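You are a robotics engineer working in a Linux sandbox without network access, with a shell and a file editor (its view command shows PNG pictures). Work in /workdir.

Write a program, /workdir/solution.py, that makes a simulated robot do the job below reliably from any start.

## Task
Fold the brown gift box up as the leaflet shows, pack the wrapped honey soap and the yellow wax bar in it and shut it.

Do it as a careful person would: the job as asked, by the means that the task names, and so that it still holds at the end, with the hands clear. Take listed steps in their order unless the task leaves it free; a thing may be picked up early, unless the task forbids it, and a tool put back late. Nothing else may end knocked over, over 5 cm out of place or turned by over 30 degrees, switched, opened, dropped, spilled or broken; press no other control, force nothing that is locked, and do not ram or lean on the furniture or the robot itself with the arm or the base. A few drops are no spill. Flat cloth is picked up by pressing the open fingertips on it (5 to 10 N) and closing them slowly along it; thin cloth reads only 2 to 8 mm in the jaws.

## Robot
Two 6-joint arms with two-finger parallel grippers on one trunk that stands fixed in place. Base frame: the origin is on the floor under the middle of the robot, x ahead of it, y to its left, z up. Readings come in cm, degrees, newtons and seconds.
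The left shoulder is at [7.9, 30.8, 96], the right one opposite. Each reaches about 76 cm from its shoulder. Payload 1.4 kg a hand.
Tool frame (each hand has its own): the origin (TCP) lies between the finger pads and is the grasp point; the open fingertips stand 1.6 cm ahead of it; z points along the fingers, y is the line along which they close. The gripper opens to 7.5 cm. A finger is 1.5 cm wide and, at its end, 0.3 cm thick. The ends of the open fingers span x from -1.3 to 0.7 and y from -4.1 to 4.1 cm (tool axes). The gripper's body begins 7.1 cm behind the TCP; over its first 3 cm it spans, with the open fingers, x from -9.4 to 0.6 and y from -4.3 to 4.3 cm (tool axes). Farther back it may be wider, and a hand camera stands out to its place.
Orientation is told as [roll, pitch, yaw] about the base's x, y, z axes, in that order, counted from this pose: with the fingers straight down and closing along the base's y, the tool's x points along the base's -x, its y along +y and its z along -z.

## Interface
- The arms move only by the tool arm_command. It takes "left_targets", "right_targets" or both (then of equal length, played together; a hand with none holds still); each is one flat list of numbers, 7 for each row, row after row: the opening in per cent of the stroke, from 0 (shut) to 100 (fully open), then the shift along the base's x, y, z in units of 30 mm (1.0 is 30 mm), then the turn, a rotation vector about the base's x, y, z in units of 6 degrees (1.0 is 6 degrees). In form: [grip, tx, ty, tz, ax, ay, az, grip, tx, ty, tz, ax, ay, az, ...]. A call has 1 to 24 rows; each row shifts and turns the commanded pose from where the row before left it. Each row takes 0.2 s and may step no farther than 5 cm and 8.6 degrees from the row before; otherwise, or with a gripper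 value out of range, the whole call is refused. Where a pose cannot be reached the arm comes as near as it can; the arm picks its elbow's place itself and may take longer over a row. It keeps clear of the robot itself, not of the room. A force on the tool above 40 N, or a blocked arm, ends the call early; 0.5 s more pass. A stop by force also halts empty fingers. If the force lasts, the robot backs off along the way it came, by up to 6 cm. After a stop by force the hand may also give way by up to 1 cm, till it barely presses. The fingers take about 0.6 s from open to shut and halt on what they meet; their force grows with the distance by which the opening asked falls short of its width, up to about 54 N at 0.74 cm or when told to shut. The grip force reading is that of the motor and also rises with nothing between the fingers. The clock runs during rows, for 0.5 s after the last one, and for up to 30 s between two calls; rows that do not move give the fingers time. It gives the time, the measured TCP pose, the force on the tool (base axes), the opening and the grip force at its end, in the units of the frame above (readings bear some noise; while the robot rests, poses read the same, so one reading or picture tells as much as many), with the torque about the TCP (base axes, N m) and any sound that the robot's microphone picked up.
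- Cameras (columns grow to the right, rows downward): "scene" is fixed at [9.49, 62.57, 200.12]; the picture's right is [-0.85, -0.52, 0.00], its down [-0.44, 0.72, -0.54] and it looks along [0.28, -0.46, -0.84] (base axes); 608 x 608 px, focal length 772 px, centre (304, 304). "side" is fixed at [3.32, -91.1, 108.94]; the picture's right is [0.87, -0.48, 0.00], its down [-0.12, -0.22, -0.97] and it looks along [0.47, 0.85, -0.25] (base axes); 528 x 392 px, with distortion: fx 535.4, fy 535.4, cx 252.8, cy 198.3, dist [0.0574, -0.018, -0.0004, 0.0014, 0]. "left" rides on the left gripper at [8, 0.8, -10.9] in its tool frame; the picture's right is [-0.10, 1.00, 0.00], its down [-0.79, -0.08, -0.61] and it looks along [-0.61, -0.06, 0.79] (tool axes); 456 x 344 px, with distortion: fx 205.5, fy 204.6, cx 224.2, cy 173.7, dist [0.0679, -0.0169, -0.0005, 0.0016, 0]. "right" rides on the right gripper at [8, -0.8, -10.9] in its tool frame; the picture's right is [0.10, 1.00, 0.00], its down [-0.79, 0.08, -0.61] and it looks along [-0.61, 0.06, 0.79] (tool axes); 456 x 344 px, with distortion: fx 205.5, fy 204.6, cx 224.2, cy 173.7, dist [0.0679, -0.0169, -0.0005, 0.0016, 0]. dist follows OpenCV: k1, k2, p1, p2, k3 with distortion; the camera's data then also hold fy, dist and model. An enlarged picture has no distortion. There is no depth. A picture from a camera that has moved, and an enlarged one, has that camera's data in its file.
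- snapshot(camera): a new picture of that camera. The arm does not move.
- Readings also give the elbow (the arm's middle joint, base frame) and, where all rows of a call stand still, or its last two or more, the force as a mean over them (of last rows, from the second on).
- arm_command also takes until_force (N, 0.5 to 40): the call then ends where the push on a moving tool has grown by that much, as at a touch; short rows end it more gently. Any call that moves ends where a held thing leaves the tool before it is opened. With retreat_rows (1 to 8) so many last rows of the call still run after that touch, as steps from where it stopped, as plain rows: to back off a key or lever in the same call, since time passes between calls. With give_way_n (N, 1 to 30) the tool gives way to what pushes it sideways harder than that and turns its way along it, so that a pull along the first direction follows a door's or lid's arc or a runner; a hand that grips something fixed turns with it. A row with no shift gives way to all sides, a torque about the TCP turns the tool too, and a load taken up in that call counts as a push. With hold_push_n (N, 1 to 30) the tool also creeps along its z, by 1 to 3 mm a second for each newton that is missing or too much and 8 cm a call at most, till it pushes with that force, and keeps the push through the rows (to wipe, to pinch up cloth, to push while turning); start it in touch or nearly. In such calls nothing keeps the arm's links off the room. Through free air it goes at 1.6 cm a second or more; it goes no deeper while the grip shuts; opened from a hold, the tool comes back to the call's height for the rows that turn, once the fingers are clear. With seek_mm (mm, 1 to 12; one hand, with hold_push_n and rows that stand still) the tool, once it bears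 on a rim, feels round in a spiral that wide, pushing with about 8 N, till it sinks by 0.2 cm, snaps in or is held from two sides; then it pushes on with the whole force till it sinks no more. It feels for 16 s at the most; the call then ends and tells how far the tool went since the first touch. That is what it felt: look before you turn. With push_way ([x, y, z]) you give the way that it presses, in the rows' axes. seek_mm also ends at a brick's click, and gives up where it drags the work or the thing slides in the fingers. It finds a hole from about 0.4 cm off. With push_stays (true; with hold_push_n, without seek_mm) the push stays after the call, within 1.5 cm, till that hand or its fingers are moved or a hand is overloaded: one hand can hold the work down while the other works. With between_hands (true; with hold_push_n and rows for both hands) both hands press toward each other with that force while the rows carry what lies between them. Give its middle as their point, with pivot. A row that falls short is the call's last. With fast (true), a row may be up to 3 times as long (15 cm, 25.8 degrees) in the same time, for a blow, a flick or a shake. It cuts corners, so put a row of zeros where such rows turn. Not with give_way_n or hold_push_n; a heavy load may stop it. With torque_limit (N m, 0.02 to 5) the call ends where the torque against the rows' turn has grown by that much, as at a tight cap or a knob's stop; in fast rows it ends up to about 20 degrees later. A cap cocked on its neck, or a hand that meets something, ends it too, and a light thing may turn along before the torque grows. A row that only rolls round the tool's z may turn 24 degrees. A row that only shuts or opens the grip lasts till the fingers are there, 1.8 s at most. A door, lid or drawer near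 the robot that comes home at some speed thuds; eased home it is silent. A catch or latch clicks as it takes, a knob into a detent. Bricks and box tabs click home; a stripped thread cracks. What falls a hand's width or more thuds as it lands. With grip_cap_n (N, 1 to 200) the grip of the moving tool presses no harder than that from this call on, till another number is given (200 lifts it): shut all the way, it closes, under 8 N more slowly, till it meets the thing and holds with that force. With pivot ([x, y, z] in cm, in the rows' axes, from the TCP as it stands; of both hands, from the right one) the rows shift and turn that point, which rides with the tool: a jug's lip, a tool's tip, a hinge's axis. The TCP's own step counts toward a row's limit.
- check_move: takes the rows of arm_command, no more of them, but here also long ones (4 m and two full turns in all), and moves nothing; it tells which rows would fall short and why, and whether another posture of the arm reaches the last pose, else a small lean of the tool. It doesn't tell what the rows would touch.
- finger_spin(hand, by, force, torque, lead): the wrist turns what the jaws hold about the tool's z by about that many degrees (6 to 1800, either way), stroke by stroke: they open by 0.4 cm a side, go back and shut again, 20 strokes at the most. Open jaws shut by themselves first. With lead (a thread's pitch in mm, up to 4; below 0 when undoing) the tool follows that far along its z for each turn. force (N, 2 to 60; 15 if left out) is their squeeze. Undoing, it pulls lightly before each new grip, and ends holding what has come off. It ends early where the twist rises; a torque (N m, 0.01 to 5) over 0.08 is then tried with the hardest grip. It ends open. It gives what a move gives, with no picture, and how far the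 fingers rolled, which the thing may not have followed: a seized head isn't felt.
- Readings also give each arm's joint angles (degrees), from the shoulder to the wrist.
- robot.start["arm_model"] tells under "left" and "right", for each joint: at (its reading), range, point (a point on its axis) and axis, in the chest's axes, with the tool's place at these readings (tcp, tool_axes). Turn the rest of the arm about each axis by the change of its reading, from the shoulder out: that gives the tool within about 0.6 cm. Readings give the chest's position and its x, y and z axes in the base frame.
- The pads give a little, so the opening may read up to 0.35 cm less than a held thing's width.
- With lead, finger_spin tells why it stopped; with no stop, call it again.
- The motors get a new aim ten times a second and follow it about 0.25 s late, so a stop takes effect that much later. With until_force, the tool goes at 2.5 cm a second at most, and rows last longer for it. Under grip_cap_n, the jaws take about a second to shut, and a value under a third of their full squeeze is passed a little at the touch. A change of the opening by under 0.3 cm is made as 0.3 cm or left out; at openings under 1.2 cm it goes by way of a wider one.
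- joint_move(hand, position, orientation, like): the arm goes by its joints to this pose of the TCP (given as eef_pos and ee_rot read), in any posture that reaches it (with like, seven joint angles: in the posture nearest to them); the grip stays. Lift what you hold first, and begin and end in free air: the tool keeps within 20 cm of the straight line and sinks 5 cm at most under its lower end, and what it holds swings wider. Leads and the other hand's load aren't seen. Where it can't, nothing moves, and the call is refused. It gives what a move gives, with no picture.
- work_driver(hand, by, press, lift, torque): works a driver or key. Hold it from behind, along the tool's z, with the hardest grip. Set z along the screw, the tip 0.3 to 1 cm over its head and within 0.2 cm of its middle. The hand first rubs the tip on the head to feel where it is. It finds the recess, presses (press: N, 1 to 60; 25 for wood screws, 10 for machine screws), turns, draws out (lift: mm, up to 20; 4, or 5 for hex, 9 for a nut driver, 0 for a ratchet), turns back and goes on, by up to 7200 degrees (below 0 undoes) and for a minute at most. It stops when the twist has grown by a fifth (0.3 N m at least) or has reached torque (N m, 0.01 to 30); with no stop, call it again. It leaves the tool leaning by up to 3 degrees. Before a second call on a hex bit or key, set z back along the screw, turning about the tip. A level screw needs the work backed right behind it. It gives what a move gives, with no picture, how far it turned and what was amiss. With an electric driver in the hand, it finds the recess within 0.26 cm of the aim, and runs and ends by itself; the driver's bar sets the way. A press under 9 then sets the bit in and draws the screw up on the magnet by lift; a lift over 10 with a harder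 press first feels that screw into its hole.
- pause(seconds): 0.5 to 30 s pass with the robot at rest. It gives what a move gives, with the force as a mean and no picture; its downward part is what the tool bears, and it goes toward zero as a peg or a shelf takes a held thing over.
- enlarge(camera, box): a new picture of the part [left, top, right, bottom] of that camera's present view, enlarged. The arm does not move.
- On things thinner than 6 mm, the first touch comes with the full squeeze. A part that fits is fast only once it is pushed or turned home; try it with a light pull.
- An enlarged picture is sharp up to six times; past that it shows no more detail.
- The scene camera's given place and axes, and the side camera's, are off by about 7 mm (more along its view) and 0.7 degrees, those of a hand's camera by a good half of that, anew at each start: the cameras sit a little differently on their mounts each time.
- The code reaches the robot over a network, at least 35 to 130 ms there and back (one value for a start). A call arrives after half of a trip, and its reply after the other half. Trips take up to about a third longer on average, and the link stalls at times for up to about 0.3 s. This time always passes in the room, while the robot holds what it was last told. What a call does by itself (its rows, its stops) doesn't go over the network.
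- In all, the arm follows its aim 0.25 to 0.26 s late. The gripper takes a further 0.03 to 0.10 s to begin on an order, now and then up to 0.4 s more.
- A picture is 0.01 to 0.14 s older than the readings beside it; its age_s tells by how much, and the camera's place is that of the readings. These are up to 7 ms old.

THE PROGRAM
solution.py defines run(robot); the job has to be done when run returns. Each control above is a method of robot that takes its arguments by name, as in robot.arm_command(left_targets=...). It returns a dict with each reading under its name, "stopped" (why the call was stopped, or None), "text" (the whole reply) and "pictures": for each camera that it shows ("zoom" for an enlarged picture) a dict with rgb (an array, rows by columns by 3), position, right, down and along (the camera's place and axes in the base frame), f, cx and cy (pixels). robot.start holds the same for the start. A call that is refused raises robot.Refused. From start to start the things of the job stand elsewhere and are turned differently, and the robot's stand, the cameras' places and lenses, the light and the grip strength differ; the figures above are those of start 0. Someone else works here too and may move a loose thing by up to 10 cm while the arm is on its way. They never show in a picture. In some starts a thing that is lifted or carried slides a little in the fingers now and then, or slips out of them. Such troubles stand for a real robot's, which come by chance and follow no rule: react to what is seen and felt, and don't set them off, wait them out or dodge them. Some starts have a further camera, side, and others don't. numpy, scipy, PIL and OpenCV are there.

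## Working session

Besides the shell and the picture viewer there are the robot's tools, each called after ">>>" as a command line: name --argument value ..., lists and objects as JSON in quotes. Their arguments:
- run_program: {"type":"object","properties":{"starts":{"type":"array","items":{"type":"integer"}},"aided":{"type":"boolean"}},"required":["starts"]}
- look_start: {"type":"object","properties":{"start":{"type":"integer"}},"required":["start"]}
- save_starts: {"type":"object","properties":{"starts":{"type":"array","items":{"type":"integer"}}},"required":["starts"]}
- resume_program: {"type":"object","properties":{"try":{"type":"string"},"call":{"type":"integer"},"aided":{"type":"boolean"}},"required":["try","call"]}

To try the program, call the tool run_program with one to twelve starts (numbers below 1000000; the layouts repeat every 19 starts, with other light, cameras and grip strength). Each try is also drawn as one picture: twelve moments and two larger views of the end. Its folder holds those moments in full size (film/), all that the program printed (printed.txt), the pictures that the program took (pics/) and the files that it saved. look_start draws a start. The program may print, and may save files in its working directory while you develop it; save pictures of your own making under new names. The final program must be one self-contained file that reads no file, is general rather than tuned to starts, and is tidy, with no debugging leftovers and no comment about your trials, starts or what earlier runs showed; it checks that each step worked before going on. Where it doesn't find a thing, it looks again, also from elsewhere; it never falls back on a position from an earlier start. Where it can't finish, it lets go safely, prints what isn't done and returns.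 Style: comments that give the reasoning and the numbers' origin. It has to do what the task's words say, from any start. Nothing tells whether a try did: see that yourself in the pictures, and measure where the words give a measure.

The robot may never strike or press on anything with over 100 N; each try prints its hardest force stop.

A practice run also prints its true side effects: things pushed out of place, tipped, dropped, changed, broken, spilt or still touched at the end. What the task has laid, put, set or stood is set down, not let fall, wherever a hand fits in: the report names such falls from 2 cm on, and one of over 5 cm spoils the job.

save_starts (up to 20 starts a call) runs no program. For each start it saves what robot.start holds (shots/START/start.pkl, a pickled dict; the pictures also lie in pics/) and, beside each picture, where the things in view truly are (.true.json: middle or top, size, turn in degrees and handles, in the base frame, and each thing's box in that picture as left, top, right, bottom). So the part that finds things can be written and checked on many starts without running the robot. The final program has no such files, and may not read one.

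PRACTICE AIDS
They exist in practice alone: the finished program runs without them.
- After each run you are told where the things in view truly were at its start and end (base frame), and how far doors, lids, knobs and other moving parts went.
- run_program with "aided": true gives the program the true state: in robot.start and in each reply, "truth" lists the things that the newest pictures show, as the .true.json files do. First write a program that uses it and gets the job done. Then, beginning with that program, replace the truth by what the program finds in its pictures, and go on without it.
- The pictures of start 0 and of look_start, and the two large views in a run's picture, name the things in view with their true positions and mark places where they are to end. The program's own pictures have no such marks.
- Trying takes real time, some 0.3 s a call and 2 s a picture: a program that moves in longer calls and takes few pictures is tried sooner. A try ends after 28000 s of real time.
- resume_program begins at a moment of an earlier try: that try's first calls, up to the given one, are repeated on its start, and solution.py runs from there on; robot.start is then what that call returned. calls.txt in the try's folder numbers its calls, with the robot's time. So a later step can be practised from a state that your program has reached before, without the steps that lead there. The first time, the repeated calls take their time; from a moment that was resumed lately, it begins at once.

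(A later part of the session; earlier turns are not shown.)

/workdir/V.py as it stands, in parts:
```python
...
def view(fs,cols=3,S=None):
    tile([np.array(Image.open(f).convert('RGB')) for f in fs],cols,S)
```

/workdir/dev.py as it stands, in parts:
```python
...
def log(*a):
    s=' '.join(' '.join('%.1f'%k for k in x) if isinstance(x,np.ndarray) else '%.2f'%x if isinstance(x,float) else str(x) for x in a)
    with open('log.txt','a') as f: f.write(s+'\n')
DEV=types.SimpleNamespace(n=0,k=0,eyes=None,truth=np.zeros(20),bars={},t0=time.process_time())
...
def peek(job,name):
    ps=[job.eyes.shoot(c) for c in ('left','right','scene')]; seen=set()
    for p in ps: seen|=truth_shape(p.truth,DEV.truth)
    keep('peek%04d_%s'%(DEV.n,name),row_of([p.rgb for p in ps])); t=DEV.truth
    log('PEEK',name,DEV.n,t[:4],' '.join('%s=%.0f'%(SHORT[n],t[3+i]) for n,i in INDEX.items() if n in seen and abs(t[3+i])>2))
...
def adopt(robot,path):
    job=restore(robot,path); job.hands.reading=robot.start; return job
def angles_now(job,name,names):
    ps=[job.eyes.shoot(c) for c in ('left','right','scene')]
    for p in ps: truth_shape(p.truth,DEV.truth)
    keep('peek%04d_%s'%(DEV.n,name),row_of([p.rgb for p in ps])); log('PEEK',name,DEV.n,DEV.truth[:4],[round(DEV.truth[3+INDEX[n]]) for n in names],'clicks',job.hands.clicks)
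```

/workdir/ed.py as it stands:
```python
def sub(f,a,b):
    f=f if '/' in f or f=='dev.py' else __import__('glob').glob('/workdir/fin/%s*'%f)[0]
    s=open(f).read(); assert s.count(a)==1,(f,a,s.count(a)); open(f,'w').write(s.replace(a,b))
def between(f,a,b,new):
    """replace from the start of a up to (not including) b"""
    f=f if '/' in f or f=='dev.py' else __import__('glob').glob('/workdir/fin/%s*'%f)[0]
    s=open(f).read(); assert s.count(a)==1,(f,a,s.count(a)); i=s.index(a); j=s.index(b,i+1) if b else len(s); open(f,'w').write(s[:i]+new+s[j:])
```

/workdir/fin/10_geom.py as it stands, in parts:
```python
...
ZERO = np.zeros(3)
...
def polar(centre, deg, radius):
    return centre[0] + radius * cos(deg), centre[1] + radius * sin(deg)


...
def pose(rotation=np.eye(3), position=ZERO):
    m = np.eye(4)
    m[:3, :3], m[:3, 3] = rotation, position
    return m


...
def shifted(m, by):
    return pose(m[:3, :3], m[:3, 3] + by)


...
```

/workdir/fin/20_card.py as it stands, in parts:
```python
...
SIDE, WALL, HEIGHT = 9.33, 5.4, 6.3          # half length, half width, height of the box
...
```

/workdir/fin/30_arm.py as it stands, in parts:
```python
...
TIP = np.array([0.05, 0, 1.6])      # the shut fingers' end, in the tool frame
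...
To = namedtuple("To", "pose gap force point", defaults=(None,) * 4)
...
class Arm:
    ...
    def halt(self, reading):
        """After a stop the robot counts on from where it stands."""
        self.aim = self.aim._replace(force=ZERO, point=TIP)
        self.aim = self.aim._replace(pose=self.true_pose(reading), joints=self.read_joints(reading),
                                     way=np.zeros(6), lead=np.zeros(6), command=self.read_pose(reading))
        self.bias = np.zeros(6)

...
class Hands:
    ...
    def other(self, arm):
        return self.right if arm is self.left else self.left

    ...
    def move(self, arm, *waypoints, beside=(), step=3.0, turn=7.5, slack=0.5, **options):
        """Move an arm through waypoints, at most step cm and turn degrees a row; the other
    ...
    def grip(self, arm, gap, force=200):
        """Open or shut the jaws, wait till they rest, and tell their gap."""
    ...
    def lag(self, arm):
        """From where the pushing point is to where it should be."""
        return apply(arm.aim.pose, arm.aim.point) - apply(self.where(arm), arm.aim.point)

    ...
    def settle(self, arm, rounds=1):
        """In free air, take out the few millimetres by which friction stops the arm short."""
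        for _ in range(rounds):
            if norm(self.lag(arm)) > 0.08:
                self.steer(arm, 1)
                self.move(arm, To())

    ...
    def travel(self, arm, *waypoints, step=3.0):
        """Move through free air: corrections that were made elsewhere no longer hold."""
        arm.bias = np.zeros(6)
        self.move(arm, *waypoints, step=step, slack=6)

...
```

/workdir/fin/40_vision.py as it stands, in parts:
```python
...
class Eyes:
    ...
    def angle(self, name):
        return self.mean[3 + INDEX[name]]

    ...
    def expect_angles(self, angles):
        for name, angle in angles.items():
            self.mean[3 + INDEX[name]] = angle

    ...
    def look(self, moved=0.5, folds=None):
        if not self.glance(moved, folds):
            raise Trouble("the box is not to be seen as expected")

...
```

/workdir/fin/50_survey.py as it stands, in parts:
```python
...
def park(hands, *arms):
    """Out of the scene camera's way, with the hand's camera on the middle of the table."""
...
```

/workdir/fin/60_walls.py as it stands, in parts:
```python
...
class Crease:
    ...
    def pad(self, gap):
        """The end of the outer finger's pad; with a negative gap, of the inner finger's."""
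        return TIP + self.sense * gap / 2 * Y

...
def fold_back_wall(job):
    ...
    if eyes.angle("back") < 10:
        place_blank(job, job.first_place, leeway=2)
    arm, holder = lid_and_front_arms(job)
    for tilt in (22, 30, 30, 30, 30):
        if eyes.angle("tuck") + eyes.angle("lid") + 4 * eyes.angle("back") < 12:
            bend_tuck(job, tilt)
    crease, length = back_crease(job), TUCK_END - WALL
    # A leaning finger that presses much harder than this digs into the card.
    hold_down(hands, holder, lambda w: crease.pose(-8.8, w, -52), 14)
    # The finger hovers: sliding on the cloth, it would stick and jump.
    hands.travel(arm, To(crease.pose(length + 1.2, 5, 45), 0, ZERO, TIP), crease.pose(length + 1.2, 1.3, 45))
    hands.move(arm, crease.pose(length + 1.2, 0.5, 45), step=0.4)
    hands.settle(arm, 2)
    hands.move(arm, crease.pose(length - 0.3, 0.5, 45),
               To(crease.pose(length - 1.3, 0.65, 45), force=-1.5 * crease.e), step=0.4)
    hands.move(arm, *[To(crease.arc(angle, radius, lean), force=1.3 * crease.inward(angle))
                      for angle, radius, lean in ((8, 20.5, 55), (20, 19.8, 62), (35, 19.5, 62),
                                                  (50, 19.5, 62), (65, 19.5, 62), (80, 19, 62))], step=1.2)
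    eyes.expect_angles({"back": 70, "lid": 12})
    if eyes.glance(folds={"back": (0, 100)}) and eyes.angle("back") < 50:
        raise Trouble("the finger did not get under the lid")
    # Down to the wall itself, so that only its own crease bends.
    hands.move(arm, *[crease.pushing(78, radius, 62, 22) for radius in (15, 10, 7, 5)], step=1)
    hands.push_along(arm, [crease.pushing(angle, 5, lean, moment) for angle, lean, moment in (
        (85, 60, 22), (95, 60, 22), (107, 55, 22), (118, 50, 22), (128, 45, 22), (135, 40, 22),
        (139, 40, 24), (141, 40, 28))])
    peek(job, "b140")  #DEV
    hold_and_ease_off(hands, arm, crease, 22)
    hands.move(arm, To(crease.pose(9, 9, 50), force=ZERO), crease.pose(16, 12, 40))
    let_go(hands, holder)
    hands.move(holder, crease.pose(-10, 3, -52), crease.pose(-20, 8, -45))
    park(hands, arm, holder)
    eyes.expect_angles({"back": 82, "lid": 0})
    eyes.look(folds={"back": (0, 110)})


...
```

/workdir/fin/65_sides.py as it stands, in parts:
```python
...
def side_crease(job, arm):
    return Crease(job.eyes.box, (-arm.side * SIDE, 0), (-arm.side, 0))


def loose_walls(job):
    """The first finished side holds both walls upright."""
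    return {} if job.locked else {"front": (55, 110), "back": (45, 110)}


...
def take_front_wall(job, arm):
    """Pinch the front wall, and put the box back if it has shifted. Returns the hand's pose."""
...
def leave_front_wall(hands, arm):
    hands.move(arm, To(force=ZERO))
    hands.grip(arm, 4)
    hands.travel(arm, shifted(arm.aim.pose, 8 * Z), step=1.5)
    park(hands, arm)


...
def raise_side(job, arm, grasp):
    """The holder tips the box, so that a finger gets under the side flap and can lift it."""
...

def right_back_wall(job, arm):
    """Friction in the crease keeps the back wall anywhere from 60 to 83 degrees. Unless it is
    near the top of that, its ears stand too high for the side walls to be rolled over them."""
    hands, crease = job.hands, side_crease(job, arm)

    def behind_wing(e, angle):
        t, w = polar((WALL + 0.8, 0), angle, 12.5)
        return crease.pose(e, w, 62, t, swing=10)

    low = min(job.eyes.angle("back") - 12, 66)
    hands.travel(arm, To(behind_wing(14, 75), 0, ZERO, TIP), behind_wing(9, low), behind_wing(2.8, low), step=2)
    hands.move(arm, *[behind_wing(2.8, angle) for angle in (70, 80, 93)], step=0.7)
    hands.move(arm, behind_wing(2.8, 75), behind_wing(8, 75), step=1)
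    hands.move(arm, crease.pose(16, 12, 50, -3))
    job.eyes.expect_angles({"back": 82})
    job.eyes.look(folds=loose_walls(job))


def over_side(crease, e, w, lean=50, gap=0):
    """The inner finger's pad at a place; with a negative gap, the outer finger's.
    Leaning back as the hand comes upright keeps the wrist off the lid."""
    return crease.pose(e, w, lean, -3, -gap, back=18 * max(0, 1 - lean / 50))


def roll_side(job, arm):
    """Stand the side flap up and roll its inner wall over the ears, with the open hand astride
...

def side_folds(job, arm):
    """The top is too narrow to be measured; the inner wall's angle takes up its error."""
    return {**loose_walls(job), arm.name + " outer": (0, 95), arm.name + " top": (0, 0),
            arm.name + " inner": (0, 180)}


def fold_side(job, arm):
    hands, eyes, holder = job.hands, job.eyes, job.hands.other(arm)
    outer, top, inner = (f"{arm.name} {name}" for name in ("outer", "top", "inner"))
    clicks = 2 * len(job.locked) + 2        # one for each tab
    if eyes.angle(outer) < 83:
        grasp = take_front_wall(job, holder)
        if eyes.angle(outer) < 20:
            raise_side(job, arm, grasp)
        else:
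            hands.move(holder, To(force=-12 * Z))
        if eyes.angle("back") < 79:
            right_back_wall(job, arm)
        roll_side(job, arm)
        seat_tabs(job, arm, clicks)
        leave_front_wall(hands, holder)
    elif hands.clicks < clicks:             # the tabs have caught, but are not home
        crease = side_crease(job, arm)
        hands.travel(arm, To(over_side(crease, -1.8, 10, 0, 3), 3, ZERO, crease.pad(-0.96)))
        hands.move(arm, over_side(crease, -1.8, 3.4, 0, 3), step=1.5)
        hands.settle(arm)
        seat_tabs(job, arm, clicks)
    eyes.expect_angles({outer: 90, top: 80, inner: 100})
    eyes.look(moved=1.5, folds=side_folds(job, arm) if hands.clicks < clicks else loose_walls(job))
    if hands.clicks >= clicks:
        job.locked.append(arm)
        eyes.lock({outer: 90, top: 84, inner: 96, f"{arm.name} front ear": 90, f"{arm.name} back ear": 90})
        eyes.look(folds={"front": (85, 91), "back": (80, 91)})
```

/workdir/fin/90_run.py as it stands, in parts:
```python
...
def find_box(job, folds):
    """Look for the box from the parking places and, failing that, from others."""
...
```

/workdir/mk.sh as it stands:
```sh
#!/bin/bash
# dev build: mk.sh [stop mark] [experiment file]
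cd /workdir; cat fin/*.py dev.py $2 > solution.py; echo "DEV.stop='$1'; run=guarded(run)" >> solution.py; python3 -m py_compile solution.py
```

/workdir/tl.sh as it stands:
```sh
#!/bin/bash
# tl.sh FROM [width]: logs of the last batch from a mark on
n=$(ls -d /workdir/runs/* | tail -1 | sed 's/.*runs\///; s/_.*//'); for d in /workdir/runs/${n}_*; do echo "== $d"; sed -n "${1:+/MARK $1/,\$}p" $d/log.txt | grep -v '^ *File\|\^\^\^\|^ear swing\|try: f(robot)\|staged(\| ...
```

>>> resume_program --try "076_start100" --call 412 --aided true

```text
start 100: the program ran to its end; ended at 818 s after 113 calls; force stops 0; side effects: none; picture: runs/079_start100/film.png
truly, at the start (base frame, cm): brown gift box middle [55.5, 0.4, 74.1], turned 64.0 degrees; wrapped honey soap middle [54.9, 22.2, 75.0], turned 21.0 degrees; brown gift box inside top [55.1, 0.5, 74.3], turned 64.0 degrees; yellow wax bar middle [42.7, -31.6, 74.8], turned 129.0 degrees; brown gift box left inner wall middle [47.0, -17.1, 74.1], turned to 0.0 degrees (shut 90.0, open 0.0); brown gift box left wall top middle [48.5, -14.0, 74.1], turned to 0.0 degrees (shut 90.0, open 0.0); brown gift box left back ear middle [42.9, -6.2, 74.1], turned to 0.0 degrees (shut 90.0, open 0.0); brown gift box left lid wing middle [35.6, -1.7, 74.1], turned to 0.0 degrees (shut 90.0, open 0.0); brown gift box left outer wall middle [50.0, -10.9, 74.1], turned to -0.0 degrees (shut 90.0, open 0.0); brown gift box left front ear middle [58.1, -13.5, 74.1], turned to -0.0 degrees (shut 90.0, open 0.0); brown gift box back wall middle [47.8, 4.1, 74.1], turned to -0.0 degrees (shut 90.0, open 0.0); brown gift box lid middle [40.2, 7.8, 74.1], turned to -0.0 degrees (shut 90.0, open 0.0); brown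 gift box tuck flap middle [33.0, 11.3, 74.1], turned to -0.0 degrees (shut 90.0, open 0.0); brown gift box front wall middle [63.1, -3.3, 74.1], turned to 0.0 degrees (shut 90.0, open 0.0); brown gift box right lid wing middle [44.8, 17.2, 74.1], turned to 0.0 degrees (shut 90.0, open 0.0); brown gift box right back ear middle [52.9, 14.3, 74.1], turned to 0.0 degrees (shut 90.0, open 0.0)
truly, at the end (base frame, cm): brown gift box middle [37.0, 0.8, 74.1], turned -89.0 degrees; wrapped honey soap middle [38.6, 38.9, 75.0], turned 0.0 degrees; brown gift box inside top [37.4, 0.8, 74.3], turned -89.0 degrees; yellow wax bar middle [39.2, -38.3, 74.8], turned -180.0 degrees; brown gift box left lid wing middle [42.5, 11.4, 85.7], turned to 0.1 degrees (shut 90.0, open 0.0); brown gift box right lid wing middle [42.7, -9.7, 85.7], turned to 1.3 degrees (shut 90.0, open 0.0); brown gift box left wall top middle [36.8, 9.8, 80.5], turned to 84.9 degrees (shut 90.0, open 0.0); brown gift box right wall top middle [37.1, -8.2, 80.5], turned to 79.5 degrees (shut 90.0, open 0.0); brown gift box left outer wall middle [36.8, 10.1, 77.3], turned to 89.6 degrees (shut 90.0, open 0.0); brown gift box left front ear middle [33.8, 9.7, 77.2], turned to 89.5 degrees (shut 90.0, open 0.0); brown gift box left inner wall middle [36.9, 9.4, 77.4], turned to 94.4 degrees (shut 90.0, open 0.0); brown gift box right outer wall middle [37.1, -8.6, 77.3], turned to 89.6 degrees (shut 90.0, open 0.0); brown gift box right front ear middle [34.0, -8.3, 77.2], turned to 89.5 degrees (shut 90.0, open 0.0); brown gift box left back ear middle [39.9, 9.8, 77.2], turned to 89.5 degrees (shut 90.0, open 0.0); brown gift box right inner wall middle [37.1, -7.9, 77.5], turned to 99.7 degrees (shut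 90.0, open 0.0); brown gift box right back ear middle [40.1, -8.2, 77.2], turned to 89.5 degrees (shut 90.0, open 0.0)
truly, parts that move: brown gift box left inner wall turns from 90 (shut) to 0 (open) degrees: 0 at the start, -0.1 to 110.7 on the way, 94.4 at the end; brown gift box left wall top turns from 90 (shut) to 0 (open) degrees: 0 at the start, -0.3 to 99.3 on the way, 84.9 at the end; brown gift box left back ear turns from 90 (shut) to 0 (open) degrees: 0 at the start, -7.8 to 140.1 on the way, 89.5 at the end; brown gift box left lid wing turns from 90 (shut) to 0 (open) degrees: 0 at the start, 0 to 0.1 on the way, 0.1 at the end; brown gift box left outer wall turns from 90 (shut) to 0 (open) degrees: -0 at the start, -0.7 to 90.4 on the way, 89.6 at the end; brown gift box left front ear turns from 90 (shut) to 0 (open) degrees: -0 at the start, -6.1 to 148.7 on the way, 89.5 at the end; brown gift box back wall turns from 90 (shut) to 0 (open) degrees: -0 at the start, -0 to 138.7 on the way, 89.2 at the end; brown gift box lid turns from 90 (shut) to 0 (open) degrees: -0 at the start, -1.5 to 12.4 on the way, -1.4 at the end
```

```bash
cd /workdir; ./tl.sh "" 170
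```

```text
== /workdir/runs/079_start100
STEP lock the right side 0
fit120 c426 lrs q0.89/356 box 37.8 0.8 -89 front=86[87] back=71[71] Rou=3[4]
fit121 c433 lrs q0.92/386 box 37.8 0.5 -89 front=86[87] back=71[71] Rou=40
fit122 c440 lrs q0.92/387 box 37.9 0.4 -89 front=86[87] back=83[82]
PEEK die 453 37.0 1.1 -88.0 0.0 front=87 back=82 Rto=76 Rin=86 Lbaea=83
die gap 0.86
  >> 458 heard: click, click
seat 10 21 0.92 -0.2 -0.1 0.5
fit123 c469 lrs q0.95/530 box 37.7 0.7 -89 front=88 back=86 Rbaea=82[90]
fit124 c472 lrs q0.94/529 box 37.7 0.7 -89 front=88 back=85
MARK right call 472 t 746.00 cpu 5
STEP lock the left side 0
fit125 c486 lrs q0.88/384 box 37.8 0.4 -89 Lou=3[4]
fit126 c493 lrs q0.87/461 box 37.8 0.4 -90 Lou=37
PEEK die 506 37.1 0.6 -90.0 0.0 front=90 Rto=80 Rin=100 Lto=89 Lin=72
die gap 0.82
  >> 511 heard: click, click
seat 10 21 0.92 -0.1 0.1 0.2
fit127 c522 lrs q0.95/548 box 37.7 0.4 -90 Lbaea=82[90] Lto=76[85] Lin=103[94]
fit128 c525 lrs q0.95/546 box 37.7 0.4 -90 front=90 back=87
MARK tray call 525 t 817.10 cpu 7
END calls 525 cpu 7
```

```bash
cd /workdir; cat > exp/g2.py <<'EOF'
def run(robot):
    job=adopt(robot,'076_start100/state_ears.pkl'); hands,eyes=job.hands,job.eyes; arm=hands.right
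    for a in hands.arms: a.halt(robot.start); a.stopped=True
    park(hands,*hands.arms)
    eyes.expect_angles({'right outer':90,'right top':80,'right inner':100,'back':82})
    find_box(job,side_folds(job,arm))
    fold_side(job,arm); peek(job,'end')
EOF
./mk.sh x exp/g2.py
```

```text
(no output)
```

>>> resume_program --try "076_start100" --call 469 --aided true

```text
start 100: the program ran to its end; ended at 851 s after 96 calls; force stops 0; side effects: none; picture: runs/080_start100/film.png
truly, at the start (base frame, cm): brown gift box middle [55.5, 0.4, 74.1], turned 64.0 degrees; wrapped honey soap middle [54.9, 22.2, 75.0], turned 21.0 degrees; brown gift box inside top [55.1, 0.5, 74.3], turned 64.0 degrees; yellow wax bar middle [42.7, -31.6, 74.8], turned 129.0 degrees; brown gift box left inner wall middle [47.0, -17.1, 74.1], turned to 0.0 degrees (shut 90.0, open 0.0); brown gift box left wall top middle [48.5, -14.0, 74.1], turned to 0.0 degrees (shut 90.0, open 0.0); brown gift box left back ear middle [42.9, -6.2, 74.1], turned to 0.0 degrees (shut 90.0, open 0.0); brown gift box left lid wing middle [35.6, -1.7, 74.1], turned to 0.0 degrees (shut 90.0, open 0.0); brown gift box left outer wall middle [50.0, -10.9, 74.1], turned to -0.0 degrees (shut 90.0, open 0.0); brown gift box left front ear middle [58.1, -13.5, 74.1], turned to -0.0 degrees (shut 90.0, open 0.0); brown gift box back wall middle [47.8, 4.1, 74.1], turned to -0.0 degrees (shut 90.0, open 0.0); brown gift box lid middle [40.2, 7.8, 74.1], turned to -0.0 degrees (shut 90.0, open 0.0); brown gift box tuck flap middle [33.0, 11.3, 74.1], turned to -0.0 degrees (shut 90.0, open 0.0); brown gift box front wall middle [63.1, -3.3, 74.1], turned to 0.0 degrees (shut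 90.0, open 0.0); brown gift box right lid wing middle [44.8, 17.2, 74.1], turned to 0.0 degrees (shut 90.0, open 0.0); brown gift box right back ear middle [52.9, 14.3, 74.1], turned to 0.0 degrees (shut 90.0, open 0.0)
truly, at the end (base frame, cm): brown gift box middle [37.0, 0.8, 74.1], turned -89.0 degrees; wrapped honey soap middle [38.6, 38.9, 75.0], turned 0.0 degrees; brown gift box inside top [37.4, 0.8, 74.3], turned -89.0 degrees; yellow wax bar middle [39.2, -38.3, 74.8], turned -180.0 degrees; brown gift box left inner wall middle [36.6, 20.2, 74.2], turned to -0.0 degrees (shut 90.0, open 0.0); brown gift box right wall top middle [37.4, -12.4, 79.4], turned to 41.7 degrees (shut 90.0, open 0.0); brown gift box left wall top middle [36.6, 16.8, 74.2], turned to -0.0 degrees (shut 90.0, open 0.0); brown gift box left lid wing middle [43.9, 11.5, 85.6], turned to 0.1 degrees (shut 90.0, open 0.0); brown gift box right lid wing middle [44.4, -9.5, 85.6], turned to 1.4 degrees (shut 90.0, open 0.0); brown gift box right inner wall middle [37.3, -9.5, 80.8], turned to 67.1 degrees (shut 90.0, open 0.0); brown gift box right outer wall middle [37.3, -10.5, 76.6], turned to 51.6 degrees (shut 90.0, open 0.0); brown gift box left outer wall middle [36.7, 13.3, 74.2], turned to 0.1 degrees (shut 90.0, open 0.0); brown gift box left front ear middle [33.4, 9.8, 77.4], turned to 88.7 degrees (shut 90.0, open 0.0); brown gift box right front ear middle [33.8, -8.3, 77.4], turned to 88.9 degrees (shut 90.0, open 0.0); brown gift box left back ear middle [40.3, 10.1, 77.5], turned to 83.3 degrees (shut 90.0, open 0.0); brown gift box right back ear middle [40.8, -8.4, 77.5], turned to 82.9 degrees (shut 90.0, open 0.0)
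truly, parts that move: brown gift box left inner wall turns from 90 (shut) to 0 (open) degrees: 0 at the start, 0 to 0 on the way, -0 at the end; brown gift box left wall top turns from 90 (shut) to 0 (open) degrees: 0 at the start, 0 to 0 on the way, -0 at the end; brown gift box left back ear turns from 90 (shut) to 0 (open) degrees: 0 at the start, 0 to 83.6 on the way, 83.3 at the end; brown gift box left lid wing turns from 90 (shut) to 0 (open) degrees: 0 at the start, 0 to 0.1 on the way, 0.1 at the end; brown gift box left outer wall turns from 90 (shut) to 0 (open) degrees: -0 at the start, -0 to 0.1 on the way, 0.1 at the end; brown gift box left front ear turns from 90 (shut) to 0 (open) degrees: -0 at the start, -0 to 88.9 on the way, 88.7 at the end; brown gift box back wall turns from 90 (shut) to 0 (open) degrees: -0 at the start, -0 to 90.5 on the way, 81 at the end; brown gift box lid turns from 90 (shut) to 0 (open) degrees: -0 at the start, -0.8 to 1.7 on the way, 0.8 at the end
```

```bash
cd /workdir; ./tl.sh "" 170
```

```text
== /workdir/runs/080_start100
recount left -0.1 0.0 0.1
recount right -0.1 0.0 -0.1
fit120 c419 lrs q0.96/519 box 37.7 0.5 -89 front=83 back=78 Rou=56[51] Rto=37[42] Rin=71[64]
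fit121 c435 lrs q0.95/354 box 37.7 0.4 -89 front=87[87] back=81[81] Rou=51 Rto=35[42] Rin=70[64]
  lag 437 r 12.0 -3.0 4.7 | 0.5 0.1 -0.8
  lag 442 r 5.8 -3.0 4.0 | -0.6 0.0 0.6
PEEK die 447 36.9 0.9 -89.0 0.0 front=87 back=81 Rto=64 Rin=100 Lbaea=83
die gap 0.82
seat 10 21 0.92 -0.1 -0.0 -0.1
PEEK seat 455 36.9 0.9 -89.0 0.0 front=87 back=82 Rto=70 Rin=110 Lbaea=83
seat 6 15 0.89 -0.2 -0.1 -0.2
PEEK seat 464 36.9 0.9 -89.0 0.0 front=87 back=82 Rto=67 Rin=113 Lbaea=83
seat 10 22 0.89 -0.2 -0.0 -0.2
PEEK seat 473 36.9 0.8 -89.0 0.0 front=87 back=82 Rto=69 Rin=111 Lbaea=83
  >> 479 right hand out of reach, approached as far as the arm can: row 10 (row 10: the arm would meet the robot's body; short by 0.9 cm and 2.0 degrees)
seat 15 30 0.89 -0.3 -0.2 -0.5
PEEK seat 483 37.0 0.8 -89.0 0.0 front=86 back=82 Rto=70 Rin=110 Lbaea=83
seat 10 26 0.89 -0.6 -0.1 -0.7
PEEK seat 492 37.0 0.8 -89.0 0.0 front=86 back=82 Rto=68 Rin=112 Lbaea=83
recount right -1.3 -1.1 -0.9
recount left 0.0 -0.0 0.1
fit122 c505 lrs q0.97/523 box 37.8 0.4 -89 front=83 back=79 Rou=52[52] Rto=57[42] Rin=52[67]
PEEK end 508 37.0 0.8 -89.0 0.0 Rbaea=83 Rou=52 Rto=42 Rin=67 Lbaea=83
END calls 508 cpu 6
```

```bash
cd /workdir; cat > exp/g3.py <<'EOF'
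def seat_tabs(job, arm, clicks):
    hands, crease = job.hands, side_crease(job, arm)
    N=['right outer','right top','right inner','back','front']
    for gap, squeeze, pushes in ((1.15,200,(8,14,20)),(0.98,200,(8,14,20)),(0,5,(14,20,26)),(0,8,(20,26,30))):
        hands.grip(arm, 1.6)
        hands.move(arm, over_side(crease, -0.82, 3.6, 0, 0.96), step=1)
        log('gap',gap,squeeze,hands.grip(arm, gap, squeeze),hands.reading['right_grip_force'])
        angles_now(job,'g',N)
        for push in pushes:
            hands.move(arm, To(force=-push * Z), To())
            log("seat", push, hands.gap(arm), hands.lag(arm), np.array(hands.reading['right_contact_force']))
            angles_now(job,'s',N)
        hands.move(arm, To(force=ZERO))
        if hands.clicks >= clicks:
            break
    hands.grip(arm, 3)
    hands.travel(arm, over_side(crease, -1.8, 9, 0, 3), step=1)
    park(hands, arm)
EOF
cat exp/g2.py >> exp/g3.py; ./mk.sh x exp/g3.py
```

```text
(no output)
```

>>> resume_program --try "076_start100" --call 469 --aided true

```text
start 100: the program ran to its end; ended at 861 s after 130 calls; force stops 0; side effects: none; picture: runs/081_start100/film.png
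truly, at the start (base frame, cm): brown gift box middle [55.5, 0.4, 74.1], turned 64.0 degrees; wrapped honey soap middle [54.9, 22.2, 75.0], turned 21.0 degrees; brown gift box inside top [55.1, 0.5, 74.3], turned 64.0 degrees; yellow wax bar middle [42.7, -31.6, 74.8], turned 129.0 degrees; brown gift box left inner wall middle [47.0, -17.1, 74.1], turned to 0.0 degrees (shut 90.0, open 0.0); brown gift box left wall top middle [48.5, -14.0, 74.1], turned to 0.0 degrees (shut 90.0, open 0.0); brown gift box left back ear middle [42.9, -6.2, 74.1], turned to 0.0 degrees (shut 90.0, open 0.0); brown gift box left lid wing middle [35.6, -1.7, 74.1], turned to 0.0 degrees (shut 90.0, open 0.0); brown gift box left outer wall middle [50.0, -10.9, 74.1], turned to -0.0 degrees (shut 90.0, open 0.0); brown gift box left front ear middle [58.1, -13.5, 74.1], turned to -0.0 degrees (shut 90.0, open 0.0); brown gift box back wall middle [47.8, 4.1, 74.1], turned to -0.0 degrees (shut 90.0, open 0.0); brown gift box lid middle [40.2, 7.8, 74.1], turned to -0.0 degrees (shut 90.0, open 0.0); brown gift box tuck flap middle [33.0, 11.3, 74.1], turned to -0.0 degrees (shut 90.0, open 0.0); brown gift box front wall middle [63.1, -3.3, 74.1], turned to 0.0 degrees (shut 90.0, open 0.0); brown gift box right lid wing middle [44.8, 17.2, 74.1], turned to 0.0 degrees (shut 90.0, open 0.0); brown gift box right back ear middle [52.9, 14.3, 74.1], turned to 0.0 degrees (shut 90.0, open 0.0)
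truly, at the end (base frame, cm): brown gift box middle [37.2, 0.4, 74.1], turned -89.0 degrees; wrapped honey soap middle [38.6, 38.9, 75.0], turned 0.0 degrees; brown gift box inside top [37.6, 0.4, 74.3], turned -89.0 degrees; yellow wax bar middle [39.2, -38.3, 74.8], turned -180.0 degrees; brown gift box left inner wall middle [36.8, 19.8, 74.3], turned to -0.0 degrees (shut 90.0, open 0.0); brown gift box right wall top middle [37.5, -12.8, 79.4], turned to 41.6 degrees (shut 90.0, open 0.0); brown gift box left wall top middle [36.8, 16.4, 74.2], turned to 0.0 degrees (shut 90.0, open 0.0); brown gift box right lid wing middle [44.6, -9.9, 85.6], turned to 1.4 degrees (shut 90.0, open 0.0); brown gift box left lid wing middle [44.2, 11.1, 85.6], turned to 0.1 degrees (shut 90.0, open 0.0); brown gift box right inner wall middle [37.4, -9.9, 80.8], turned to 68.0 degrees (shut 90.0, open 0.0); brown gift box right outer wall middle [37.4, -10.9, 76.6], turned to 51.2 degrees (shut 90.0, open 0.0); brown gift box left outer wall middle [36.9, 12.9, 74.2], turned to 0.6 degrees (shut 90.0, open 0.0); brown gift box left front ear middle [33.6, 9.4, 77.4], turned to 88.7 degrees (shut 90.0, open 0.0); brown gift box right front ear middle [33.9, -8.7, 77.4], turned to 88.9 degrees (shut 90.0, open 0.0); brown gift box left back ear middle [40.6, 9.8, 77.5], turned to 83.3 degrees (shut 90.0, open 0.0); brown gift box right back ear middle [41.0, -8.8, 77.5], turned to 82.9 degrees (shut 90.0, open 0.0)
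truly, parts that move: brown gift box left inner wall turns from 90 (shut) to 0 (open) degrees: 0 at the start, 0 to 0 on the way, -0 at the end; brown gift box left wall top turns from 90 (shut) to 0 (open) degrees: 0 at the start, 0 to 0 on the way, 0 at the end; brown gift box left back ear turns from 90 (shut) to 0 (open) degrees: 0 at the start, 0 to 83.4 on the way, 83.3 at the end; brown gift box left lid wing turns from 90 (shut) to 0 (open) degrees: 0 at the start, 0 to 0.1 on the way, 0.1 at the end; brown gift box left outer wall turns from 90 (shut) to 0 (open) degrees: -0 at the start, -0 to 1.9 on the way, 0.6 at the end; brown gift box left front ear turns from 90 (shut) to 0 (open) degrees: -0 at the start, -0 to 88.8 on the way, 88.7 at the end; brown gift box back wall turns from 90 (shut) to 0 (open) degrees: -0 at the start, -0 to 91.1 on the way, 80.2 at the end; brown gift box lid turns from 90 (shut) to 0 (open) degrees: -0 at the start, -0 to 1.1 on the way, 0.8 at the end
```

```bash
cd /workdir; ./tl.sh "" 170
```

```text
== /workdir/runs/081_start100
recount left -0.1 0.0 0.1
recount right -0.1 0.0 -0.1
fit120 c419 lrs q0.97/516 box 37.7 0.5 -89 front=83 back=78 Rou=57[51] Rto=38[42] Rin=71[64]
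fit121 c435 lrs q0.93/354 box 37.8 0.4 -89 front=87[87] back=81[81] Rto=36[42] Rin=71[64]
  lag 437 r 12.0 -3.0 4.7 | 0.5 0.2 -0.8
PEEK die 447 37.0 0.8 -89.0 0.0 front=87 back=81 Rto=64 Rin=102 Lbaea=83
die gap 0.82
gap 1.15 200 1.19 1.80
PEEK g 456 37.0 0.8 -89.0 0.0 [90, 66, 110, 82, 87] clicks 0
seat 8 1.19 0.2 -0.0 0.4 0.4 1.0 2.1
PEEK s 460 37.0 0.8 -89.0 0.0 [90, 67, 111, 82, 87] clicks 0
seat 14 1.19 0.5 0.1 0.9 1.7 1.7 4.6
PEEK s 464 37.0 0.8 -89.0 0.0 [90, 68, 112, 82, 87] clicks 0
seat 20 1.19 0.4 0.1 1.2 2.8 2.0 6.5
PEEK s 468 37.0 0.8 -89.0 0.0 [90, 68, 112, 82, 87] clicks 0
gap 0.98 200 1.02 1.40
PEEK g 475 37.0 0.8 -89.0 0.0 [90, 66, 112, 82, 87] clicks 0
seat 8 1.02 0.4 0.0 0.5 1.4 2.2 1.4
PEEK s 479 37.0 0.8 -89.0 0.0 [90, 67, 112, 82, 87] clicks 0
seat 14 1.02 0.5 0.0 0.9 0.5 2.0 5.6
PEEK s 483 37.0 0.8 -89.0 0.0 [90, 68, 112, 82, 87] clicks 0
seat 20 1.02 0.3 0.0 1.4 2.5 1.3 7.3
PEEK s 487 37.0 0.8 -89.0 0.0 [90, 68, 112, 82, 86] clicks 0
gap 0 5 0.86 34.20
PEEK g 495 37.0 0.8 -89.0 0.0 [90, 66, 114, 82, 87] clicks 0
seat 14 0.86 0.3 -0.0 0.3 1.9 1.7 8.8
PEEK s 499 37.0 0.8 -89.0 0.0 [90, 66, 114, 82, 87] clicks 0
seat 20 0.86 0.3 -0.0 0.2 0.3 0.0 13.8
PEEK s 503 37.0 0.8 -89.0 0.0 [90, 66, 114, 82, 87] clicks 0
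seat 26 0.86 0.4 0.1 0.3 -0.4 0.3 21.6
PEEK s 507 37.0 0.8 -89.0 0.0 [90, 66, 114, 82, 87] clicks 0
gap 0 8 0.92 9.30
PEEK g 515 37.0 0.8 -89.0 0.0 [90, 70, 110, 82, 87] clicks 0
seat 20 0.92 0.3 0.0 0.4 1.0 1.8 14.4
PEEK s 519 37.0 0.7 -89.0 0.0 [90, 70, 110, 82, 87] clicks 0
seat 26 0.92 0.5 0.2 1.0 2.8 3.0 16.2
PEEK s 523 37.0 0.7 -89.0 0.0 [90, 72, 108, 82, 86] clicks 0
  >> 524 right hand out of reach, approached as far as the arm can: row 2 (row 2: the arm would meet the robot's body; short by 0.4 cm and 1.0 degrees)
seat 30 0.92 0.2 -0.0 0.9 2.8 3.1 10.2
PEEK s 528 37.0 0.7 -89.0 0.0 [90, 73, 107, 82, 86] clicks 0
recount right -1.4 -0.8 -1.6
recount left 0.1 -0.1 0.0
fit122 c539 lrs q0.95/527 box 37.9 0.1 -89 front=83 back=78 Rou=51[51] Rto=46[42] Rin=63[68]
PEEK end 542 37.2 0.4 -89.0 0.0 Rbaea=83 Rou=51 Rto=42 Rin=68 Lbaea=83
END calls 542 cpu 7
```

```bash
cd /workdir; for s in 100 101 102 104 105 106 107; do grep -E 'PEEK [bf]140' runs/076_start$s/log.txt | cut -c1-130; grep -E 'PEEK die' runs/076_start$s/log.txt | head -1 | cut -c1-70;  done; python3 - <<'EOF'
from V import *
view(sorted(glob.glob('runs/076_start100/peek*b140*'))+sorted(glob.glob('runs/076_start101/peek*b140*')),1)
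EOF
```

```text
PEEK b140 292 34.0 0.0 5.0 0.0 back=138 tuck=20 Rbaea=-6 Lbaea=-6
PEEK f140 324 34.0 0.2 5.0 0.0 front=138 back=69 Rfrea=-5 Lfrea=-5
PEEK die 453 37.1 1.1 -89.0 0.0 front=87 back=82 Rfrea=89 Rbaea=89 Rou
PEEK b140 228 33.2 -0.2 7.0 0.0 back=139 tuck=20 Rbaea=-8 Lbaea=-8
PEEK f140 260 33.2 0.1 7.0 0.0 front=138 back=68 Rfrea=-6 Lfrea=-6
PEEK die 389 37.6 0.6 -88.0 0.0 front=87 back=84 Rfrea=90 Rbaea=90 Rou
PEEK b140 211 34.2 0.4 175.0 0.0 back=138 tuck=21 Rbaea=-7 Lbaea=-7
PEEK f140 243 34.2 0.3 175.0 0.0 front=137 back=69 Rfrea=-4 Lfrea=-4
PEEK die 371 37.6 0.6 -90.0 0.0 front=87 back=83 Rfrea=89 Rbaea=89 Rou
PEEK b140 278 32.9 0.2 3.0 0.0 back=138 tuck=18 Rbaea=-7 Lbaea=-7
PEEK f140 310 32.9 0.4 3.0 0.0 front=138 back=69 Rfrea=-6 Lfrea=-6
PEEK die 438 37.7 0.4 -89.0 0.0 front=87 back=83 Rfrea=90 Rbaea=89 Rou
PEEK b140 235 33.4 -0.2 5.0 0.0 back=138 tuck=20 Rbaea=-6 Lbaea=-6
PEEK f140 267 33.4 0.0 5.0 0.0 front=138 back=69 Rfrea=-6 Lfrea=-6
PEEK die 396 38.3 1.0 -89.0 0.0 front=87 back=84 Rfrea=90 Rbaea=91 Rou
PEEK b140 210 33.6 0.0 175.0 0.0 back=139 tuck=19 Rbaea=-7 Lbaea=-7
PEEK f140 242 33.6 -0.2 175.0 0.0 front=137 back=69 Rfrea=-4 Lfrea=-4
PEEK die 371 38.8 -0.3 -90.0 0.0 front=87 back=83 Rfrea=89 Rbaea=89 Ro
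PEEK b140 190 32.8 -0.6 5.0 0.0 back=139 tuck=21 Rbaea=-8 Lbaea=-8
PEEK f140 222 32.9 -0.5 5.0 0.0 front=138 back=69 Rfrea=-7 Lfrea=-7
PEEK die 351 37.6 0.7 -89.0 0.0 front=87 back=84 Rfrea=89 Rbaea=89 Rou
```

View /workdir/pics/sheet.png

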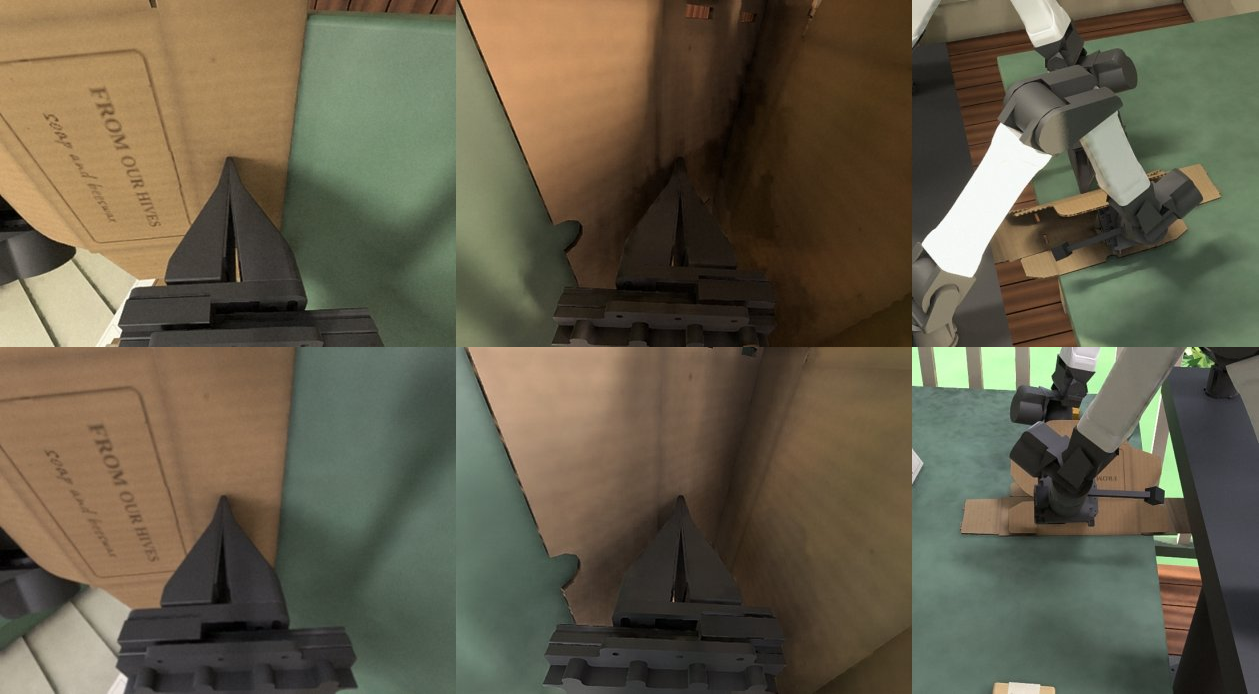

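```bash
cd /workdir; cat > /tmp/e2.py <<'EOF'
from ed import *
sub('60','crease.pose(-8.8, w, -52), 14)','crease.pose(-9.2, w, -54), 14)')
sub('60','''        (139, 40, 24), (141, 40, 28))])''','''        (139, 40, 26), (142, 40, 32), (144, 40, 37), (145, 40, 39))])''')
sub('60','crease.pose(-10, 3, -52)','crease.pose(-10.4, 3, -54)')
between('65','def right_back_wall(job, arm):','def over_side','''def behind_wing(job, arm, e, angle):
    """The fingertip behind the flat wing, for a back wall at this angle."""
    t, w = polar((WALL + 0.8, 0), angle, 12.5)
    return side_crease(job, arm).pose(e, w, 62, t, swing=10)


def push_back_wall(job, arm, angle):
    """Friction in the crease keeps the back wall anywhere from 63 to 85 degrees. Unless it is
    near the top of that, its ears stand too high for the side walls to be rolled over them."""
    at, low = partial(behind_wing, job, arm), min(job.eyes.angle("back") - 12, 66)
    job.hands.travel(arm, To(at(14, 75), 0, ZERO, TIP), at(9, low), at(2.8, low), step=2)
    job.hands.move(arm, at(2.8, 70), at(2.8, 80), at(2.8, angle), step=0.7)


def leave_back_wall(job, arm):
    job.hands.move(arm, behind_wing(job, arm, 2.8, 75), behind_wing(job, arm, 8, 75), step=1)
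    job.hands.move(arm, side_crease(job, arm).pose(16, 12, 50, -3))
    job.eyes.expect_angles({"back": 84})


''')
between('65','def seat_tabs(job, arm, clicks):','def side_folds','''def seat_tabs(job, arm, clicks):
    """With the doubled wall in the jaws, stroke it down till both tabs have clicked. The grip
    is light, so that the fingers slide on the outer wall and draw the inner one along."""
    hands = job.hands
    hands.grip(arm, 1.6)
    hands.move(arm, over_side(side_crease(job, arm), -0.82, 3.4, 0, 0.96), step=1)
    hands.grip(arm, 0, 9)
    for _ in range(3):
        hands.move(arm, To(force=-24 * Z), To())
        log("seat", hands.gap(arm), hands.reading[arm.name + "_grip_force"], hands.lag(arm))  #DEV
        if hands.clicks < clicks: peek(job, "seat")  #DEV
        sunk = max(0, hands.lag(arm)[2])
        hands.move(arm, To(shifted(arm.aim.pose, -sunk * Z), force=ZERO))
        if hands.clicks >= clicks:
            break


''')
between('65','def fold_side(job, arm):','    eyes.expect_angles({outer: 90, top: 80','''def fold_side(job, arm):
    hands, eyes, holder = job.hands, job.eyes, job.hands.other(arm)
    outer, top, inner = (f"{arm.name} {name}" for name in ("outer", "top", "inner"))
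    clicks = 2 * len(job.locked) + 2        # one for each tab
    if eyes.angle(outer) < 83:
        grasp = take_front_wall(job, holder)
        if eyes.angle(outer) < 20:
            raise_side(job, arm, grasp)
        else:
            hands.move(holder, To(force=-12 * Z))
        if eyes.angle("back") < 81:
            push_back_wall(job, arm, 93)
            leave_back_wall(job, arm)
            eyes.look(folds=loose_walls(job))
        roll_side(job, arm)
        seat_tabs(job, arm, clicks)
        leave_front_wall(hands, holder)
    else:       # the tabs have caught in their slots, but are not home
        crease = side_crease(job, arm)
        hands.travel(arm, To(over_side(crease, -1.8, 10, 0, 3), 3, ZERO, crease.pad(-0.96)))
        hands.move(arm, over_side(crease, -1.8, 3.4, 0, 3), step=1.5)
        hands.settle(arm)
        seat_tabs(job, arm, clicks)
    if hands.clicks < clicks and not job.locked:
        # The back ear holds the wall's top up, and gives way only if its own wall is righted.
        push_back_wall(job, holder, 97)
        seat_tabs(job, arm, clicks)
        leave_back_wall(job, holder)
        park(hands, holder)
    hands.grip(arm, 3)
    hands.travel(arm, over_side(side_crease(job, arm), -1.8, 9, 0, 3), step=1)
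    park(hands, arm)
''')
EOF
python3 /tmp/e2.py; ./mk.sh x exp/g2.py
```

```text
(no output)
```

>>> resume_program --try "076_start100" --call 469 --aided true

```text
start 100: the program ran to its end; ended at 857 s after 94 calls; force stops 0; side effects: none; picture: runs/082_start100/film.png
truly, at the start (base frame, cm): brown gift box middle [55.5, 0.4, 74.1], turned 64.0 degrees; wrapped honey soap middle [54.9, 22.2, 75.0], turned 21.0 degrees; brown gift box inside top [55.1, 0.5, 74.3], turned 64.0 degrees; yellow wax bar middle [42.7, -31.6, 74.8], turned 129.0 degrees; brown gift box left inner wall middle [47.0, -17.1, 74.1], turned to 0.0 degrees (shut 90.0, open 0.0); brown gift box left wall top middle [48.5, -14.0, 74.1], turned to 0.0 degrees (shut 90.0, open 0.0); brown gift box left back ear middle [42.9, -6.2, 74.1], turned to 0.0 degrees (shut 90.0, open 0.0); brown gift box left lid wing middle [35.6, -1.7, 74.1], turned to 0.0 degrees (shut 90.0, open 0.0); brown gift box left outer wall middle [50.0, -10.9, 74.1], turned to -0.0 degrees (shut 90.0, open 0.0); brown gift box left front ear middle [58.1, -13.5, 74.1], turned to -0.0 degrees (shut 90.0, open 0.0); brown gift box back wall middle [47.8, 4.1, 74.1], turned to -0.0 degrees (shut 90.0, open 0.0); brown gift box lid middle [40.2, 7.8, 74.1], turned to -0.0 degrees (shut 90.0, open 0.0); brown gift box tuck flap middle [33.0, 11.3, 74.1], turned to -0.0 degrees (shut 90.0, open 0.0); brown gift box front wall middle [63.1, -3.3, 74.1], turned to 0.0 degrees (shut 90.0, open 0.0); brown gift box right lid wing middle [44.8, 17.2, 74.1], turned to 0.0 degrees (shut 90.0, open 0.0); brown gift box right back ear middle [52.9, 14.3, 74.1], turned to 0.0 degrees (shut 90.0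, open 0.0)
truly, at the end (base frame, cm): brown gift box middle [33.1, -2.6, 74.1], turned -87.0 degrees; wrapped honey soap middle [38.6, 38.9, 75.0], turned 0.0 degrees; brown gift box inside top [33.5, -2.6, 74.3], turned -87.0 degrees; yellow wax bar middle [39.2, -38.3, 74.8], turned -180.0 degrees; brown gift box right wall top middle [33.8, -15.8, 79.4], turned to 41.6 degrees (shut 90.0, open 0.0); brown gift box right lid wing middle [41.7, -12.7, 85.4], turned to 1.3 degrees (shut 90.0, open 0.0); brown gift box right inner wall middle [33.6, -12.9, 80.8], turned to 67.9 degrees (shut 90.0, open 0.0); brown gift box left inner wall middle [32.2, 16.8, 74.3], turned to 0.3 degrees (shut 90.0, open 0.0); brown gift box right outer wall middle [33.7, -13.9, 76.6], turned to 51.5 degrees (shut 90.0, open 0.0); brown gift box right front ear middle [30.1, -11.9, 77.4], turned to 88.0 degrees (shut 90.0, open 0.0); brown gift box right back ear middle [37.4, -11.7, 77.6], turned to 82.9 degrees (shut 90.0, open 0.0); brown gift box left lid wing middle [40.6, 8.3, 85.4], turned to 1.3 degrees (shut 90.0, open 0.0); brown gift box left wall top middle [32.3, 13.3, 74.2], turned to 0.5 degrees (shut 90.0, open 0.0); brown gift box left outer wall middle [32.5, 9.9, 74.2], turned to 0.4 degrees (shut 90.0, open 0.0); brown gift box left back ear middle [36.5, 6.8, 77.6], turned to 83.2 degrees (shut 90.0, open 0.0); brown gift box left front ear middle [29.2, 6.3, 77.4], turned to 88.5 degrees (shut 90.0, open 0.0)
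truly, parts that move: brown gift box left inner wall turns from 90 (shut) to 0 (open) degrees: 0 at the start, 0 to 0.3 on the way, 0.3 at the end; brown gift box left wall top turns from 90 (shut) to 0 (open) degrees: 0 at the start, 0 to 0.5 on the way, 0.5 at the end; brown gift box left back ear turns from 90 (shut) to 0 (open) degrees: 0 at the start, 0 to 83.4 on the way, 83.2 at the end; brown gift box left lid wing turns from 90 (shut) to 0 (open) degrees: 0 at the start, 0 to 11.8 on the way, 1.3 at the end; brown gift box left outer wall turns from 90 (shut) to 0 (open) degrees: -0 at the start, -0 to 0.4 on the way, 0.4 at the end; brown gift box left front ear turns from 90 (shut) to 0 (open) degrees: -0 at the start, -0 to 88.8 on the way, 88.5 at the end; brown gift box back wall turns from 90 (shut) to 0 (open) degrees: -0 at the start, -0 to 91.2 on the way, 83.3 at the end; brown gift box lid turns from 90 (shut) to 0 (open) degrees: -0 at the start, -0 to 1.9 on the way, 0.4 at the end
```

```bash
cd /workdir; ./tl.sh "" 170
```

```text
== /workdir/runs/082_start100
recount left -0.1 0.0 0.1
recount right -0.1 0.0 -0.1
fit120 c419 lrs q0.96/521 box 37.7 0.5 -89 front=83 back=78 Rou=51[51] Rto=22[42] Rin=161[64]
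fit121 c435 lrs q0.87/373 box 37.8 0.4 -89 front=88[87] back=81[81] Rto=20[42] Rin=164[64]
  lag 437 r 12.0 -3.0 4.7 | 0.5 0.0 -0.9
PEEK die 447 37.0 0.8 -89.0 0.0 front=87 back=81 Rto=63 Rin=101 Lbaea=83
die gap 0.82
seat 0.86 29.70 -0.1 0.1 -0.2
PEEK seat 458 37.0 0.8 -89.0 0.0 front=87 back=82 Rto=67 Rin=113 Lbaea=83
seat 0.86 29.80 -0.1 0.1 -0.2
PEEK seat 463 37.0 0.8 -89.0 0.0 front=87 back=82 Rto=67 Rin=113 Lbaea=83
seat 0.86 29.30 -0.1 0.1 -0.1
PEEK seat 468 37.0 0.8 -89.0 0.0 front=87 back=82 Rto=67 Rin=113 Lbaea=83
seat 0.89 22.20 0.1 0.3 -0.2
PEEK seat 483 36.4 0.7 -87.0 0.0 front=84 back=87 Rto=67 Rin=113 Lbaea=83 Lwi=7
seat 0.89 22.20 0.2 0.3 -0.2
PEEK seat 488 36.4 0.7 -87.0 0.0 front=84 back=87 Rto=67 Rin=113 Lbaea=83 Lwi=7
seat 0.89 22.60 0.3 0.3 -0.2
PEEK seat 493 36.3 0.7 -87.0 0.0 front=84 back=87 Rto=67 Rin=113 Lbaea=83 Lwi=7
fit122 c503 lrs q0.72/394 box 33.8 -3.0 -87 front=127 back=75 Rou=52[52] Rto=59[42] Rin=53[68]
PEEK end 506 33.1 -2.6 -87.0 0.0 Rfrea=88 Rbaea=83 Rou=52 Rto=42 Rin=68 Lfrea=88 Lbaea=83
END calls 506 cpu 6
```

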